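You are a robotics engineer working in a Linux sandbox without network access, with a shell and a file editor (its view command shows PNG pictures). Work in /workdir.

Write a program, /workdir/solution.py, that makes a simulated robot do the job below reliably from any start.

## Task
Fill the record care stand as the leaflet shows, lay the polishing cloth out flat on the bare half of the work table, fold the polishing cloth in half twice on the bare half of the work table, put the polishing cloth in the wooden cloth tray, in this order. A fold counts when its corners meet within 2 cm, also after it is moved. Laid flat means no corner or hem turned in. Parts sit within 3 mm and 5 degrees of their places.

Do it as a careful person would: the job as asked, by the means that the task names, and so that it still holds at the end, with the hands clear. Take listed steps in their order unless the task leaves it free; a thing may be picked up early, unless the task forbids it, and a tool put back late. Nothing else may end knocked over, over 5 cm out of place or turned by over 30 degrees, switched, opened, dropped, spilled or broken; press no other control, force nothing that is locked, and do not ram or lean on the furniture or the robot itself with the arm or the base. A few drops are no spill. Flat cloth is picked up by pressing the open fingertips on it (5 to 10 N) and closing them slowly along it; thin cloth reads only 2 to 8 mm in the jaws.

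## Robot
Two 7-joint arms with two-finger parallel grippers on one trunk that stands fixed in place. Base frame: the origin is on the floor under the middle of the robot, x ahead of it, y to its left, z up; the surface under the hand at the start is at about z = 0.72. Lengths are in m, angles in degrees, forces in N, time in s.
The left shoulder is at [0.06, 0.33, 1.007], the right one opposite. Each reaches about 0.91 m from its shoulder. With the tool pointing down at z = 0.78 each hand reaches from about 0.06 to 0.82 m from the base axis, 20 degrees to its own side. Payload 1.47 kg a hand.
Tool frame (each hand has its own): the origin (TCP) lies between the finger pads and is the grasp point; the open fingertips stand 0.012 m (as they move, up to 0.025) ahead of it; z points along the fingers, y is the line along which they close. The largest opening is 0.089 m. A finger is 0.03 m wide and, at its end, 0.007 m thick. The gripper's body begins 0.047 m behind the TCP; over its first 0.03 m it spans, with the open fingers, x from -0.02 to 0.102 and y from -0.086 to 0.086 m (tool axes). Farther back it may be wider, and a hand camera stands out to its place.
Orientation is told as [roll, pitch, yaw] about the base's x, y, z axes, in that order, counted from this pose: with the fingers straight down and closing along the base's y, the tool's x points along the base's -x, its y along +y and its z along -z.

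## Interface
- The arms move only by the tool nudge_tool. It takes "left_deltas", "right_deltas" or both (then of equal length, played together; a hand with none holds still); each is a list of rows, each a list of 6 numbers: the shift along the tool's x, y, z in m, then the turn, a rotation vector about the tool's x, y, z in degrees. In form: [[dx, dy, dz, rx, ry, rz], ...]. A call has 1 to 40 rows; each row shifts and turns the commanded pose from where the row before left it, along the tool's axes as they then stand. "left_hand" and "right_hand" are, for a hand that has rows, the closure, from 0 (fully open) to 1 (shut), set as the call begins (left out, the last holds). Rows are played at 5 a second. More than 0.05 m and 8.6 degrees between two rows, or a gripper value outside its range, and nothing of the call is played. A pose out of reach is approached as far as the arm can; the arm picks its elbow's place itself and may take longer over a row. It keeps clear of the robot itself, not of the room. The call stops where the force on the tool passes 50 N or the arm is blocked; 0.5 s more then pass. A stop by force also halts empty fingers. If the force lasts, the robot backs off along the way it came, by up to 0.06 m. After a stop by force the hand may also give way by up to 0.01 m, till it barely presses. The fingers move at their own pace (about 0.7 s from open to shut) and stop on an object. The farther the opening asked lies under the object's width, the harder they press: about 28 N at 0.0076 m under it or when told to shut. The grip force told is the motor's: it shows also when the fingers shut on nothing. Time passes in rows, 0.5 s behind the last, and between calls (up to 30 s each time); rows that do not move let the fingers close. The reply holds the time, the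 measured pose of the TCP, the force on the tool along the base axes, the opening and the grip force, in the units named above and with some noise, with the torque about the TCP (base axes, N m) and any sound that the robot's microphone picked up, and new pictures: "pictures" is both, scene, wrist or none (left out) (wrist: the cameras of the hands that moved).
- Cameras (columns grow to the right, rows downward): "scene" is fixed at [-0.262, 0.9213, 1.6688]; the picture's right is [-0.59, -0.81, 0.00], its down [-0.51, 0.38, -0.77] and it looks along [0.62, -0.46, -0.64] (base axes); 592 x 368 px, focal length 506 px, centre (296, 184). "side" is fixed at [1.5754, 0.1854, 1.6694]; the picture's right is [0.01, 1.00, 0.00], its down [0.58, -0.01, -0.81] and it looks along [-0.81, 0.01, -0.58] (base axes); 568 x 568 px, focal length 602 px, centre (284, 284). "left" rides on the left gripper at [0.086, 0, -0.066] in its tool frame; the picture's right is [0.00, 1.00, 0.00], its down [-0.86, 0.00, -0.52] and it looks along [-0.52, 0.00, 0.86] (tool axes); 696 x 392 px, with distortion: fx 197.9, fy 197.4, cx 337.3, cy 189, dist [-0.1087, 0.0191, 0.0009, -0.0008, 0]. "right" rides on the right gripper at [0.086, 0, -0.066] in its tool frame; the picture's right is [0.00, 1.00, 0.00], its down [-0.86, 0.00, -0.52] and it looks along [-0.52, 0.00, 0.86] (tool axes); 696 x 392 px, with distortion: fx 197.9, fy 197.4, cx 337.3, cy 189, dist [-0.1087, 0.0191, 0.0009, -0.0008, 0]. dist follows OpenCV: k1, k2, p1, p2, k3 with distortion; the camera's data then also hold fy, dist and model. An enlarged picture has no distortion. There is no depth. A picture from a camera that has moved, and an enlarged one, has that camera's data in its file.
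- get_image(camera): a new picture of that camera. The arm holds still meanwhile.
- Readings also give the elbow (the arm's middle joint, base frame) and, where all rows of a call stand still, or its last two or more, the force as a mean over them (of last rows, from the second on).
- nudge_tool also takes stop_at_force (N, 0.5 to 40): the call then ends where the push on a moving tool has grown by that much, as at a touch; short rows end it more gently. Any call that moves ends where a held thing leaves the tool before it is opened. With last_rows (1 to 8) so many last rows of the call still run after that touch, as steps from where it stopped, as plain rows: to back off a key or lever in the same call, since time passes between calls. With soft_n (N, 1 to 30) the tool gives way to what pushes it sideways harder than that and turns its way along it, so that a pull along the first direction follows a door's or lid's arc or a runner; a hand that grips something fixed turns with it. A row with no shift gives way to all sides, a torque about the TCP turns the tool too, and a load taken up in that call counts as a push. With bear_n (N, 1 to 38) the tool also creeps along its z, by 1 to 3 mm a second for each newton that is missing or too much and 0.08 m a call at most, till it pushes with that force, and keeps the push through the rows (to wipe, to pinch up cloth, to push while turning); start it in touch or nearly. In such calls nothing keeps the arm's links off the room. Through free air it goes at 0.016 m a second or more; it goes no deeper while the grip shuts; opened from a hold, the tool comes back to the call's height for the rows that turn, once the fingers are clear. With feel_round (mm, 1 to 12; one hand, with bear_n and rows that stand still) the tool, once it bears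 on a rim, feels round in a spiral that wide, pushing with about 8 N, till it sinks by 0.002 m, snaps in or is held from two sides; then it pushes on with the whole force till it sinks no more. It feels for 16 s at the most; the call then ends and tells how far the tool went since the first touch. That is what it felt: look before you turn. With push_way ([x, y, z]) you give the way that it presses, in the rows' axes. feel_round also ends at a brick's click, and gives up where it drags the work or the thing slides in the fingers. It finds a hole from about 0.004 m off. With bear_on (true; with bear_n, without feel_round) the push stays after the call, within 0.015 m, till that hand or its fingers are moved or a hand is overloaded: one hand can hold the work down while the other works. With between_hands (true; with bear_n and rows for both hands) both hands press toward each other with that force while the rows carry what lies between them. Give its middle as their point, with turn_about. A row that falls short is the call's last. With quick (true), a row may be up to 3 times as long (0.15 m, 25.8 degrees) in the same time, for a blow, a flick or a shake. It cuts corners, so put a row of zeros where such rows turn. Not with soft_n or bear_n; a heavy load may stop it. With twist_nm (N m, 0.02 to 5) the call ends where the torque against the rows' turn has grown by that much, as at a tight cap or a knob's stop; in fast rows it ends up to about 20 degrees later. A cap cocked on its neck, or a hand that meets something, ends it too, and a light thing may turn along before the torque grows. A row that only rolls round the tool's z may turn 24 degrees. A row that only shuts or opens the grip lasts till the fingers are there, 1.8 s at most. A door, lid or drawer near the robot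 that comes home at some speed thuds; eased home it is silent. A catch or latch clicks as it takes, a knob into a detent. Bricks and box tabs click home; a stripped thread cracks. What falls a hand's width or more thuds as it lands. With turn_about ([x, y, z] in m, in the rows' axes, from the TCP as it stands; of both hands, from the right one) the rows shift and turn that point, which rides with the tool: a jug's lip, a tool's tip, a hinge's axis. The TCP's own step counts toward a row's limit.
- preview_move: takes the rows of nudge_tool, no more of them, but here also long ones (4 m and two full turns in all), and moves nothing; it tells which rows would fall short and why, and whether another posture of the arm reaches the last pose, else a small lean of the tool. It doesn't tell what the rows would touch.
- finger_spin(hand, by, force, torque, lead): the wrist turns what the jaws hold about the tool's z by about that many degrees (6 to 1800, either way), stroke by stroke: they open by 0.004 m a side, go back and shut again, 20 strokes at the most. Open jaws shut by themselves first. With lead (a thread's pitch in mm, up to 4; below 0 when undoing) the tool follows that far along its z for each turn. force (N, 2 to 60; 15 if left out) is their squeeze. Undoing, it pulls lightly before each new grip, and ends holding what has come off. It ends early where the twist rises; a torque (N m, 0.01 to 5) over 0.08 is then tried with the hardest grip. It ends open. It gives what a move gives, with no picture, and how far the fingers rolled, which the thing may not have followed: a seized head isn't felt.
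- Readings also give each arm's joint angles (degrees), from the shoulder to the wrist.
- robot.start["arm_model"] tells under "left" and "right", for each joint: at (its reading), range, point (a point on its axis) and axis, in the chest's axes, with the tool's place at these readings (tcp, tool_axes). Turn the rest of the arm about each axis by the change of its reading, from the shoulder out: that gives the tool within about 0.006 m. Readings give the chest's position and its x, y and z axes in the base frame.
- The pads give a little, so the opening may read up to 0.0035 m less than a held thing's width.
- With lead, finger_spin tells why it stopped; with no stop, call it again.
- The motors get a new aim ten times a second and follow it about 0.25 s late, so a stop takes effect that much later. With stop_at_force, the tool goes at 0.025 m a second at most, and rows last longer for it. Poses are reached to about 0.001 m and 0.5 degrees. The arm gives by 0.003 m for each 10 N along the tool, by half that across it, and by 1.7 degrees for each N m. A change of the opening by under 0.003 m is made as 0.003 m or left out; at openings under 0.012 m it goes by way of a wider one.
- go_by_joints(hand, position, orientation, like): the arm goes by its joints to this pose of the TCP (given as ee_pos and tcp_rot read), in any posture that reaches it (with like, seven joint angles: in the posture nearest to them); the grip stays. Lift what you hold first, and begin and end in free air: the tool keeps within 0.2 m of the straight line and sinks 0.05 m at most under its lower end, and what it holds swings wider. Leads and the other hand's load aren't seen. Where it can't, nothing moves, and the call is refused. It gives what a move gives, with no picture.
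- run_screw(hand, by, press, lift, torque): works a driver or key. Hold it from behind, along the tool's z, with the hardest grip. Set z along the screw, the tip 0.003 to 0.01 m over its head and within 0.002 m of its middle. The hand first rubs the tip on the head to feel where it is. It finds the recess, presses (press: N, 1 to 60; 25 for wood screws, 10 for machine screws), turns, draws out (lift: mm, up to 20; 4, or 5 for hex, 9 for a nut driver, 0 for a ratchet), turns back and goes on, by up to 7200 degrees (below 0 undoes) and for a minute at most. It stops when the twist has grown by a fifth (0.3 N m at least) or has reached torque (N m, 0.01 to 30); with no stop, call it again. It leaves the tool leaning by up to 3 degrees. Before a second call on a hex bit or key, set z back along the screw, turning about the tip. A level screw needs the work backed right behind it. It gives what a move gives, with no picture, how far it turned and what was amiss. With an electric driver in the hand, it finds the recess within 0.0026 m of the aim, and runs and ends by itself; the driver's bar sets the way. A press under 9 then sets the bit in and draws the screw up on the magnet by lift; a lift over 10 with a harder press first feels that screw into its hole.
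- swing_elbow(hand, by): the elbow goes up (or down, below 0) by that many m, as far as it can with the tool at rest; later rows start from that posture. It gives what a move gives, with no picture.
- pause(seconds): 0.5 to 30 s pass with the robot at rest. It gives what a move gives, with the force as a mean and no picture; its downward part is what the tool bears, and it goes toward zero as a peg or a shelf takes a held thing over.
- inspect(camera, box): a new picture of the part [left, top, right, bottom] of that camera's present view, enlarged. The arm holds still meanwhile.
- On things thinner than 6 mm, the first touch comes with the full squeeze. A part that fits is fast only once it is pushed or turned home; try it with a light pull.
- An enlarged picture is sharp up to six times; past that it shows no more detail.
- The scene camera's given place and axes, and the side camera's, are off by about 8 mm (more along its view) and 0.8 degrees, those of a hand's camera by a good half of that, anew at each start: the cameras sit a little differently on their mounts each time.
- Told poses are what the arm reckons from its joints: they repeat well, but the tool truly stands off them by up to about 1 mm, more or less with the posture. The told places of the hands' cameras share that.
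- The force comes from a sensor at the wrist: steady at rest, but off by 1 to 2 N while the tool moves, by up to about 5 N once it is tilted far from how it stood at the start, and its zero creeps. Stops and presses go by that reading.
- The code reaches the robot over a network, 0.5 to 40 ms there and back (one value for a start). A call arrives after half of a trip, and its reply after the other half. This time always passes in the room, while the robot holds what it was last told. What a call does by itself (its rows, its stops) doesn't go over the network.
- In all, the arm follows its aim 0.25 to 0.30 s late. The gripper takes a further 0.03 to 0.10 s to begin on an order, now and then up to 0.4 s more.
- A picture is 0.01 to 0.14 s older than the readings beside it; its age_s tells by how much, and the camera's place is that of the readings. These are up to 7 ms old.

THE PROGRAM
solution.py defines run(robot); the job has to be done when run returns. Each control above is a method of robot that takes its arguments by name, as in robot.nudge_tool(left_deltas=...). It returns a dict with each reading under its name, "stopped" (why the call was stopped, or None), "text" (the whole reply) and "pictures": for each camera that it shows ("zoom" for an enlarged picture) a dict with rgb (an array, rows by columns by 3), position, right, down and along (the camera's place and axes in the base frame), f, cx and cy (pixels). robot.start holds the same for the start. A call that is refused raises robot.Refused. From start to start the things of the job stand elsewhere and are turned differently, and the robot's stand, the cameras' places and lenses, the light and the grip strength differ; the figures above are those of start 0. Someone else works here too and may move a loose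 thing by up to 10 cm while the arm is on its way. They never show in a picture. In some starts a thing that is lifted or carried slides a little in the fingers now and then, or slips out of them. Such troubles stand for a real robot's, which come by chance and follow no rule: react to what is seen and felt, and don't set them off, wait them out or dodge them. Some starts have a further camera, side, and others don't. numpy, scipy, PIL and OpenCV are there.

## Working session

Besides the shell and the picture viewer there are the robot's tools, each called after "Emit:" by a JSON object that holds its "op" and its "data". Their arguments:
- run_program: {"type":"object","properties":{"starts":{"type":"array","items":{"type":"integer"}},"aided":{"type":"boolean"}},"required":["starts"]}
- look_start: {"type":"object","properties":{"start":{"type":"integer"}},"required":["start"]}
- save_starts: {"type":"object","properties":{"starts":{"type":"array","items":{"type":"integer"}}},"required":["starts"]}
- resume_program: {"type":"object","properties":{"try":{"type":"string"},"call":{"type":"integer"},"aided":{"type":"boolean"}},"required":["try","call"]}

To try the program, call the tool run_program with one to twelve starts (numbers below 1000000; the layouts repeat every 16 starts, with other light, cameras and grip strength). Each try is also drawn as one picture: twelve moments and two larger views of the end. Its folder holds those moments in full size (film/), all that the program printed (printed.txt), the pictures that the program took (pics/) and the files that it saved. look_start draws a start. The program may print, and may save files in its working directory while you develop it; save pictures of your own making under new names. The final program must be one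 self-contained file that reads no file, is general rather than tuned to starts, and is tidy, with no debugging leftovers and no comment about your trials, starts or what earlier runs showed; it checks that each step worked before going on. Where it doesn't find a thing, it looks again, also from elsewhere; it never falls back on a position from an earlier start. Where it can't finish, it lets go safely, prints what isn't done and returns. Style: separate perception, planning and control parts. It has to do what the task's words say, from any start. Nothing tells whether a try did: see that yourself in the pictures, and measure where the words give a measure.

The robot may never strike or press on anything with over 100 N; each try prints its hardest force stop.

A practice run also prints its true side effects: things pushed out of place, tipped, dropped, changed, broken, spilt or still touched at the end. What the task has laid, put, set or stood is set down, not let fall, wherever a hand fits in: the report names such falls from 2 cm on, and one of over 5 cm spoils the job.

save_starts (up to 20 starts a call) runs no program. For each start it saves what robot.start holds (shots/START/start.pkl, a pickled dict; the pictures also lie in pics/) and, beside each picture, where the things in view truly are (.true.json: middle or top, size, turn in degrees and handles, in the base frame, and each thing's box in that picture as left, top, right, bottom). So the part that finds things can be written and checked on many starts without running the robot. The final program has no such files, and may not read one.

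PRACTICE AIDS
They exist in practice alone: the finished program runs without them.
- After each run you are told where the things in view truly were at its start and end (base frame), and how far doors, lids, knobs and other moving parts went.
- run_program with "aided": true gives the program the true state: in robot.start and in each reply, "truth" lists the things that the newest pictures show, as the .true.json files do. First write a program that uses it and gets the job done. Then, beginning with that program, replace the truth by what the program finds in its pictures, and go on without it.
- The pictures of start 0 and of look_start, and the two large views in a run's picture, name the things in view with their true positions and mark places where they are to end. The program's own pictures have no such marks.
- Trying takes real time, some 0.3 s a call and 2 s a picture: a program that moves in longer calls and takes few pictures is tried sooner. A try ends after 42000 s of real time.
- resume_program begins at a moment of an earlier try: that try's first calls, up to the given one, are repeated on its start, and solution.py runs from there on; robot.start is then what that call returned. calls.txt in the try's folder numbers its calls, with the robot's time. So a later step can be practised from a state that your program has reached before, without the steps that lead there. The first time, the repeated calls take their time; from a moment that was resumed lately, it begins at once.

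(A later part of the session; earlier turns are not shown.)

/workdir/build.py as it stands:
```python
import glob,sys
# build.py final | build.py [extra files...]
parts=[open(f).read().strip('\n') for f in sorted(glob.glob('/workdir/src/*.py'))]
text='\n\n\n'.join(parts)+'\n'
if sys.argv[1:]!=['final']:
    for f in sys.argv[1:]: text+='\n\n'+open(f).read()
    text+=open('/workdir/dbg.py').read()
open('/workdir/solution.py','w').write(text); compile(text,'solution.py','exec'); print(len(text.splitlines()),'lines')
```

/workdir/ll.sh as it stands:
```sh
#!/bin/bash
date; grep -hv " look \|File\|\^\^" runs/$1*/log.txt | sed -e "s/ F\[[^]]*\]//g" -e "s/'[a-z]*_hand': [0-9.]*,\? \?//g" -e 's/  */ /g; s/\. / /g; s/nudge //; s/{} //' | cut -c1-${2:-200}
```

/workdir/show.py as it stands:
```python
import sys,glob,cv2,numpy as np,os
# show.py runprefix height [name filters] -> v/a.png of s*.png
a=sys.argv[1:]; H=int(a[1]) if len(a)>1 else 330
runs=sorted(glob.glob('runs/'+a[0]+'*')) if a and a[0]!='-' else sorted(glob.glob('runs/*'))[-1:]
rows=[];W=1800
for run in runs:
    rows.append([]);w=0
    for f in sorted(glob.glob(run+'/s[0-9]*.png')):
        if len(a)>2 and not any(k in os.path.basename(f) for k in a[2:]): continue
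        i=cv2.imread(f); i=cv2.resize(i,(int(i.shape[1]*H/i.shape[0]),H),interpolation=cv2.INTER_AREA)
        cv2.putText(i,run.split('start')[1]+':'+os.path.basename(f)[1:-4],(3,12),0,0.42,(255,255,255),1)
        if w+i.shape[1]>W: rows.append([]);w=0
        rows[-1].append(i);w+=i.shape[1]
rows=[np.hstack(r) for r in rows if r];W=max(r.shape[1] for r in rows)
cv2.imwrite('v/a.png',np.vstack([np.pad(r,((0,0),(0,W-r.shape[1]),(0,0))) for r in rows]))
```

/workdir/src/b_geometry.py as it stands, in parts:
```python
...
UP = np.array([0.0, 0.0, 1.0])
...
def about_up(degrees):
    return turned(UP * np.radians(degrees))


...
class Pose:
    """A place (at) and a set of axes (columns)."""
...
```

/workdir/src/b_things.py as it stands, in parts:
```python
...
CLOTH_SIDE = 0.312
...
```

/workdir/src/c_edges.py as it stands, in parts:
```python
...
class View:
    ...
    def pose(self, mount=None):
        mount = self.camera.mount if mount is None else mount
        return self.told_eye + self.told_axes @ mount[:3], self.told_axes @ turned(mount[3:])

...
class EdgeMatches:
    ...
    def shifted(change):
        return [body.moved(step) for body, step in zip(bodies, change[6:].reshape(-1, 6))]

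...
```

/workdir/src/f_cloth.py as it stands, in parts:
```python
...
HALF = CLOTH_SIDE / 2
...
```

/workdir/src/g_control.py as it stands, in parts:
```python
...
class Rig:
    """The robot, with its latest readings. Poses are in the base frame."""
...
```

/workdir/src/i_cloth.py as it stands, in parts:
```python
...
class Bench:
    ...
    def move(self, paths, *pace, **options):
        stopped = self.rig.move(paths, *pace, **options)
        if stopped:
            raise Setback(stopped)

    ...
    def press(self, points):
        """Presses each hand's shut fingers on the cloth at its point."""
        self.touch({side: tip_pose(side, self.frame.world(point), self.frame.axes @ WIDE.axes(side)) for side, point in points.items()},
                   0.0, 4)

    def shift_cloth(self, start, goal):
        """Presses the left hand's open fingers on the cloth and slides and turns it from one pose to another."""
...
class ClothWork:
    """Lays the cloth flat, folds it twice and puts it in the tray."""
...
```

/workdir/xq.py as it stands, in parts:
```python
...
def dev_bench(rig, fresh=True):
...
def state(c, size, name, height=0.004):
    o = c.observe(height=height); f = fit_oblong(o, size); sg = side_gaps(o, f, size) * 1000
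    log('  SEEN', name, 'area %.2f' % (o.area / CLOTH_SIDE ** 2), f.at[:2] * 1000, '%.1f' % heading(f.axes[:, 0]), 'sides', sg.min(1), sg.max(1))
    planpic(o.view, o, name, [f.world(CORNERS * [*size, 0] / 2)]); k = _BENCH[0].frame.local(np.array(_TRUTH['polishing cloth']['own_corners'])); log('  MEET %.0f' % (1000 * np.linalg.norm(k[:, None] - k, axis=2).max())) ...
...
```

Emit:
{"op": "resume_program", "data": {"try": "031_start8", "call": 79, "aided": true}}

```text
start 8: the program ran to its end; ended at 209 s after 14 calls; force stops 0; side effects: none; picture: runs/037_start8/film.png
truly, at the start (base frame, m): record wash bottle middle [0.53, 0.565, 0.8], turned -90.0 degrees; stylus fluid vial middle [0.45, 0.385, 0.78], turned -90.0 degrees; record weight middle [0.525, 0.48, 0.766], turned -90.0 degrees; single adaptor middle [0.448, 0.446, 0.754], turned -90.0 degrees; velvet record brush middle [0.447, 0.546, 0.763], turned -86.0 degrees; bubble level middle [0.52, 0.395, 0.757], turned -90.0 degrees; polishing cloth middle [0.554, 0.185, 0.742], its own corners [[0.574, 0.163, 0.721], [0.636, 0.118, 0.725], [0.55, 0.224, 0.721], [0.448, 0.206, 0.721]], 21% lying open; bare half of the work table top [0.65, 0.41, 0.72], turned -90.0 degrees; tray top [0.509, -0.18, 0.725], turned -92.0 degrees; wooden cloth tray middle [0.509, -0.18, 0.731], turned -92.0 degrees; cream care board middle [0.565, 0.48, 0.734], turned -90.0 degrees
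truly, at the end (base frame, m): record wash bottle middle [0.53, 0.565, 0.8], turned -90.0 degrees; stylus fluid vial middle [0.45, 0.385, 0.78], turned -90.0 degrees; record weight middle [0.525, 0.48, 0.766], turned -90.0 degrees; single adaptor middle [0.448, 0.446, 0.754], turned -90.0 degrees; velvet record brush middle [0.447, 0.546, 0.763], turned -86.0 degrees; bubble level middle [0.52, 0.395, 0.757], turned -90.0 degrees; polishing cloth middle [0.474, 0.174, 0.724], its own corners [[0.382, 0.244, 0.721], [0.395, 0.219, 0.724], [0.406, 0.246, 0.723], [0.396, 0.249, 0.721]], 27% lying open; bare half of the work table top [0.65, 0.41, 0.72], turned -90.0 degrees; tray top [0.509, -0.18, 0.725], turned -92.0 degrees; wooden cloth tray middle [0.509, -0.18, 0.731], turned -92.0 degrees
truly, parts that move: badge die slide slides from 0 (shut) to 100 (open) mm: 0 at the start, 0 to 0 on the way, 0 at the end
```

Emit:
{"op": "resume_program", "data": {"try": "031_start8", "call": 79, "aided": true}}

```text
start 8: the program ran to its end; ended at 211 s after 14 calls; force stops 0; side effects: none; picture: runs/038_start8/film.png
truly, at the start (base frame, m): record wash bottle middle [0.53, 0.565, 0.8], turned -90.0 degrees; stylus fluid vial middle [0.45, 0.385, 0.78], turned -90.0 degrees; record weight middle [0.525, 0.48, 0.766], turned -90.0 degrees; single adaptor middle [0.448, 0.446, 0.754], turned -90.0 degrees; velvet record brush middle [0.447, 0.546, 0.763], turned -86.0 degrees; bubble level middle [0.52, 0.395, 0.757], turned -90.0 degrees; polishing cloth middle [0.554, 0.185, 0.742], its own corners [[0.574, 0.163, 0.721], [0.636, 0.118, 0.725], [0.55, 0.224, 0.721], [0.448, 0.206, 0.721]], 21% lying open; bare half of the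 work table top [0.65, 0.41, 0.72], turned -90.0 degrees; tray top [0.509, -0.18, 0.725], turned -92.0 degrees; wooden cloth tray middle [0.509, -0.18, 0.731], turned -92.0 degrees; cream care board middle [0.565, 0.48, 0.734], turned -90.0 degrees
truly, at the end (base frame, m): record wash bottle middle [0.53, 0.565, 0.8], turned -90.0 degrees; stylus fluid vial middle [0.45, 0.385, 0.78], turned -90.0 degrees; record weight middle [0.525, 0.48, 0.766], turned -90.0 degrees; single adaptor middle [0.448, 0.446, 0.754], turned -90.0 degrees; velvet record brush middle [0.447, 0.546, 0.763], turned -86.0 degrees; bubble level middle [0.52, 0.395, 0.757], turned -90.0 degrees; polishing cloth middle [0.487, 0.176, 0.725], its own corners [[0.414, 0.25, 0.723], [0.392, 0.221, 0.724], [0.416, 0.247, 0.724], [0.41, 0.249, 0.721]], 26% lying open; bare half of the work table top [0.65, 0.41, 0.72], turned -90.0 degrees; tray top [0.509, -0.18, 0.725], turned -92.0 degrees; wooden cloth tray middle [0.509, -0.18, 0.731], turned -92.0 degrees
truly, parts that move: badge die slide slides from 0 (shut) to 100 (open) mm: 0 at the start, 0 to 0 on the way, 0 at the end
```

```bash
cd /workdir && ./ll.sh "03[678]" | grep "TRUE\|MEET\|SEEN\|done\|bear\|UTC\|rror"; python show.py "03[678]" 300
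```

```text
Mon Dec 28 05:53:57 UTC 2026
184.8 #3 2 {'bear_n': 7} l [512.9 149.1 736.2] [ 0.1 -0.3 -1 ] gap 82.5 g2 
190.5 #4 2 {'bear_n': 7} l [513.5 148.9 746.2] [-0.5 -0.3 -1.3] gap 3.2 g10 
197.4 TRUE [[55, 82, 47], [30, 78, 46], [25, 105, 68], [69, 90, 56]] open 0.08 top 218 sides [18.5 25.3 35.2 48 ]
197.4 MEET 48 reach [array([139.2, 142.1, 133.8, 133.7])]
202.4 TRUE [[20, 84, 3], [12, 79, 4], [28, 104, 1], [19, 88, 1]] open 0.24 top 51 sides [ 4.6 9.5 29.8 18.4]
202.4 MEET 30 reach [array([138 , 144.1, 138.7, 140.4])]
211.1 SEEN fold2 area 0.27 [103.8 23.5] 9.8 sides [ -5.8 -3 -5.3 -14.1] [-2 -0.7 -1.2 -1.7]
211.1 TRUE [[20, 84, 3], [12, 79, 4], [27, 104, 1], [19, 88, 1]] open 0.26 top 24 sides [ 4.6 9.5 29.3 17.9]
211.1 MEET 29
211.1 done real 324
184.8 #3 2 {'bear_n': 7} l [512.5 154.2 736.2] [ 0.1 -0.1 -0.9] gap 82.5 g3 
187.7 #4 2 {'bear_n': 7} l [513.3 154.5 746.2] [ 0.2 -0.2 -0.7] gap 2.4 g28 
194.6 TRUE [[84, 92, 37], [54, 63, 51], [45, 99, 71], [98, 91, 61]] open 0.1 top 212 sides [27.8 44 42.2 54.5]
194.6 MEET 55 reach [array([153.6, 130.8, 124.6, 134.5])]
199.8 TRUE [[13, 97, 1], [26, 72, 4], [37, 100, 3], [26, 102, 1]] open 0.25 top 49 sides [13.9 28.3 30.1 11.4]
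199.8 MEET 30 reach [array([148.8, 128.1, 128.4, 139.1])]
208.7 SEEN fold2 area 0.27 [97.3 26 ] 3.8 sides [ -5.9 -7 -11.7 -3.2] [-1.3 4.3 -2.6 2.3]
208.7 TRUE [[12, 97, 1], [25, 72, 4], [36, 99, 3], [26, 102, 1]] open 0.27 top 29 sides [14.9 28.3 29.2 10.6]
208.7 MEET 30
208.7 done real 230
184.8 #3 2 {'bear_n': 7} l [512.6 144.8 736.3] [ 0 -0.1 -1.3] gap 82.5 g2 
190.5 #4 2 {'bear_n': 7} l [513.1 143.4 746.3] [-0.1 -0.1 -1.5] gap 3.6 g7 
197.4 TRUE [[92, 92, 70], [44, 54, 36], [39, 91, 56], [99, 91, 78]] open 0.1 top 219 sides [10.7 70 42.4 63.9]
197.4 MEET 78 reach [array([125.1, 144.7, 135.1, 119.8])]
202.4 TRUE [[42, 103, 2], [9, 74, 1], [30, 105, 1], [39, 102, 1]] open 0.23 top 51 sides [ 3.3 43.9 37.4 9.5]
202.4 MEET 44 reach [array([125.9, 145.8, 137.3, 128 ])]
211.1 SEEN fold2 area 0.26 [113.8 31 ] 9.2 sides [ -8.1 -3.3 -10.8 -5.8] [1.3 1.7 2.6 9.1]
211.1 TRUE [[44, 103, 3], [22, 74, 4], [46, 100, 4], [40, 102, 1]] open 0.26 top 28 sides [ 4.6 36.4 35.4 7 ]
211.1 MEET 36
211.1 done real 277
```

View /workdir/v/a.png

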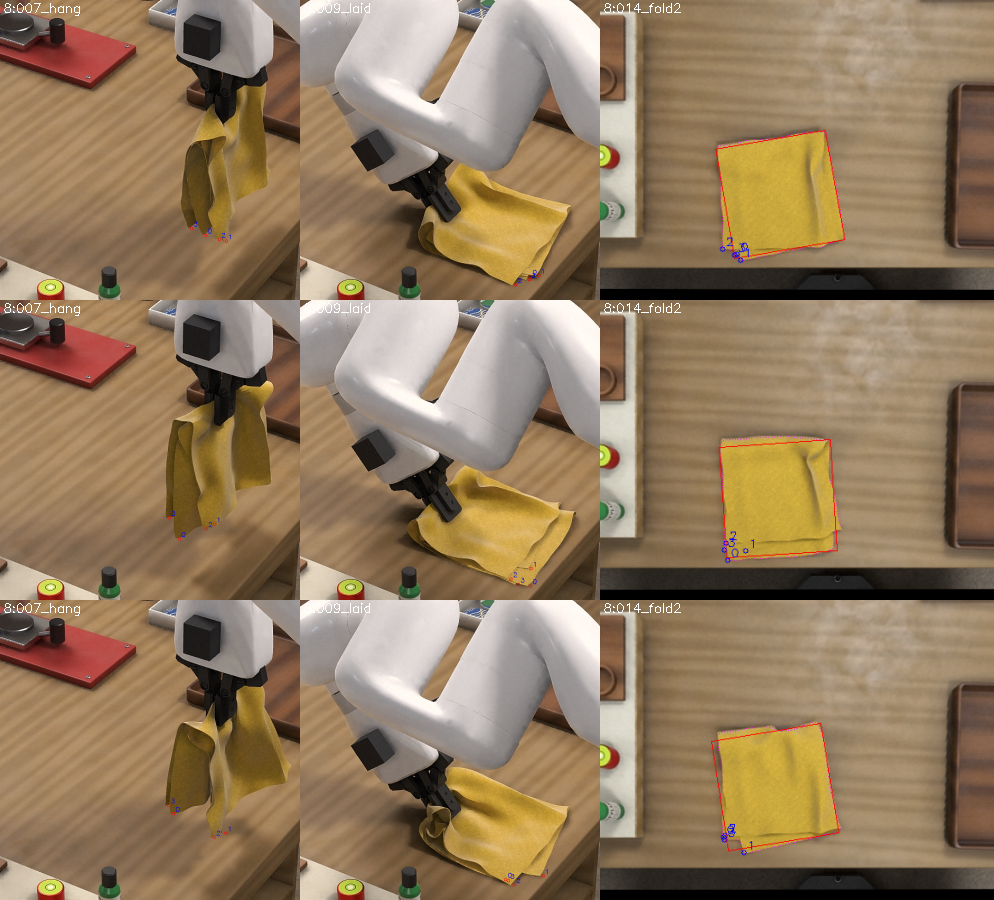

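```bash
cd /workdir
cat > e1.py <<'E'

def run(robot):
    rig = Rig(robot); b = dev_bench(rig, False)
    c = ClothWork(rig, b)
    for y in (0.125, 0.04):
        b.press({'left': [0.068, y, 0]}); b.move({'left': [rig.pose('left').shifted(UP * 0.05)]}, 0.15, rest=0)
        f = state(c, (HALF, CLOTH_SIDE), 'pressed')
    b.shift_cloth(f, Pose([0.175, 0, 0], about_up(94))); f = state(c, (CLOTH_SIDE, HALF), 'turned')
E
python build.py xp.py xq.py e1.py
```

```text
1978 lines
```

Emit:
{"op": "resume_program", "data": {"try": "031_start8", "call": 79, "aided": true}}

```text
start 8: the program ran to its end; ended at 221 s after 22 calls; force stops 0; side effects: none; picture: runs/039_start8/film.png
truly, at the start (base frame, m): record wash bottle middle [0.53, 0.565, 0.8], turned -90.0 degrees; stylus fluid vial middle [0.45, 0.385, 0.78], turned -90.0 degrees; record weight middle [0.525, 0.48, 0.766], turned -90.0 degrees; single adaptor middle [0.448, 0.446, 0.754], turned -90.0 degrees; velvet record brush middle [0.447, 0.546, 0.763], turned -86.0 degrees; bubble level middle [0.52, 0.395, 0.757], turned -90.0 degrees; polishing cloth middle [0.554, 0.185, 0.742], its own corners [[0.574, 0.163, 0.721], [0.636, 0.118, 0.725], [0.55, 0.224, 0.721], [0.448, 0.206, 0.721]], 21% lying open; bare half of the work table top [0.65, 0.41, 0.72], turned -90.0 degrees; tray top [0.509, -0.18, 0.725], turned -92.0 degrees; wooden cloth tray middle [0.509, -0.18, 0.731], turned -92.0 degrees; cream care board middle [0.565, 0.48, 0.734], turned -90.0 degrees
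truly, at the end (base frame, m): record wash bottle middle [0.53, 0.565, 0.8], turned -90.0 degrees; stylus fluid vial middle [0.45, 0.385, 0.78], turned -90.0 degrees; record weight middle [0.525, 0.48, 0.766], turned -90.0 degrees; single adaptor middle [0.448, 0.446, 0.754], turned -90.0 degrees; velvet record brush middle [0.447, 0.546, 0.763], turned -86.0 degrees; bubble level middle [0.52, 0.395, 0.757], turned -90.0 degrees; polishing cloth middle [0.544, 0.147, 0.722], its own corners [[0.697, 0.22, 0.721], [0.384, 0.209, 0.722], [0.391, 0.216, 0.721], [0.693, 0.224, 0.721]], 48% lying open; bare half of the work table top [0.65, 0.41, 0.72], turned -90.0 degrees; tray top [0.509, -0.18, 0.725], turned -92.0 degrees; wooden cloth tray middle [0.509, -0.18, 0.731], turned -92.0 degrees
truly, parts that move: badge die slide slides from 0 (shut) to 100 (open) mm: 0 at the start, 0 to 0 on the way, 0 at the end; badge press plunger slides from 0 (shut) to 31 (open) mm: -0 at the start, -0 to -0 on the way, -0 at the end
```

```bash
cd /workdir && ./ll.sh "039" | grep "TRUE\|SEEN\|done\|bear\|UTC\|rror"; grep -n inspect runs/039*/calls.txt | tail -4; python show.py "039" 400
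```

```text
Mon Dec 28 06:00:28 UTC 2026
185.8 #3 2 {'bear_n': 4} l [438.8 271.3 746.3] [-0.2 0.2 90.1] gap 0.0 g22 
192.0 SEEN pressed area 0.49 [130.3 4.2] -1.2 sides [-2.1 -3.7 -2.7 -5.4] [13.3 2.9 3.9 -0.8]
192.0 TRUE [[202, -150, 1], [201, 164, 2], [208, 157, 1], [206, -147, 1]] open 0.49 top 23 sides [ 5 314 9.9 304 ]
198.7 #10 2 {'bear_n': 4} l [439 186 746.2] [ 0 0.1 89.9] gap 0.0 g22 
205.0 SEEN pressed area 0.48 [131.3 3 ] -1.7 sides [-2.2 -2.3 -2.7 -7.1] [12.9 4.5 7.6 5.7]
205.0 TRUE [[202, -151, 1], [196, 164, 2], [204, 157, 1], [205, -148, 1]] open 0.49 top 18 sides [ 4.2 315 10.7 305 ]
210.6 #17 2 {'bear_n': 5} l [501.7 149 737 ] [ 0 0 -1.8] gap 79.9 g1 
214.4 #18 16 {'bear_n': 5} l [545.5 145.5 737.3] [-0.1 -0.1 93.6] gap 79.9 g1 
220.8 SEEN turned area 0.48 [173.4 -3.1] 1.3 sides [-3.8 -1.6 -4.2 -1.6] [ 3.6 14 3.8 4.1]
220.8 TRUE [[327, 74, 1], [14, 62, 2], [21, 69, 1], [323, 78, 1]] open 0.48 top 21 sides [ 5.7 313.2 9.9 302.1]
220.8 done real 255
79:79 179.3 s inspect
86:86 192.1 s inspect
93:93 205.0 s inspect
101:101 220.8 s inspect
```

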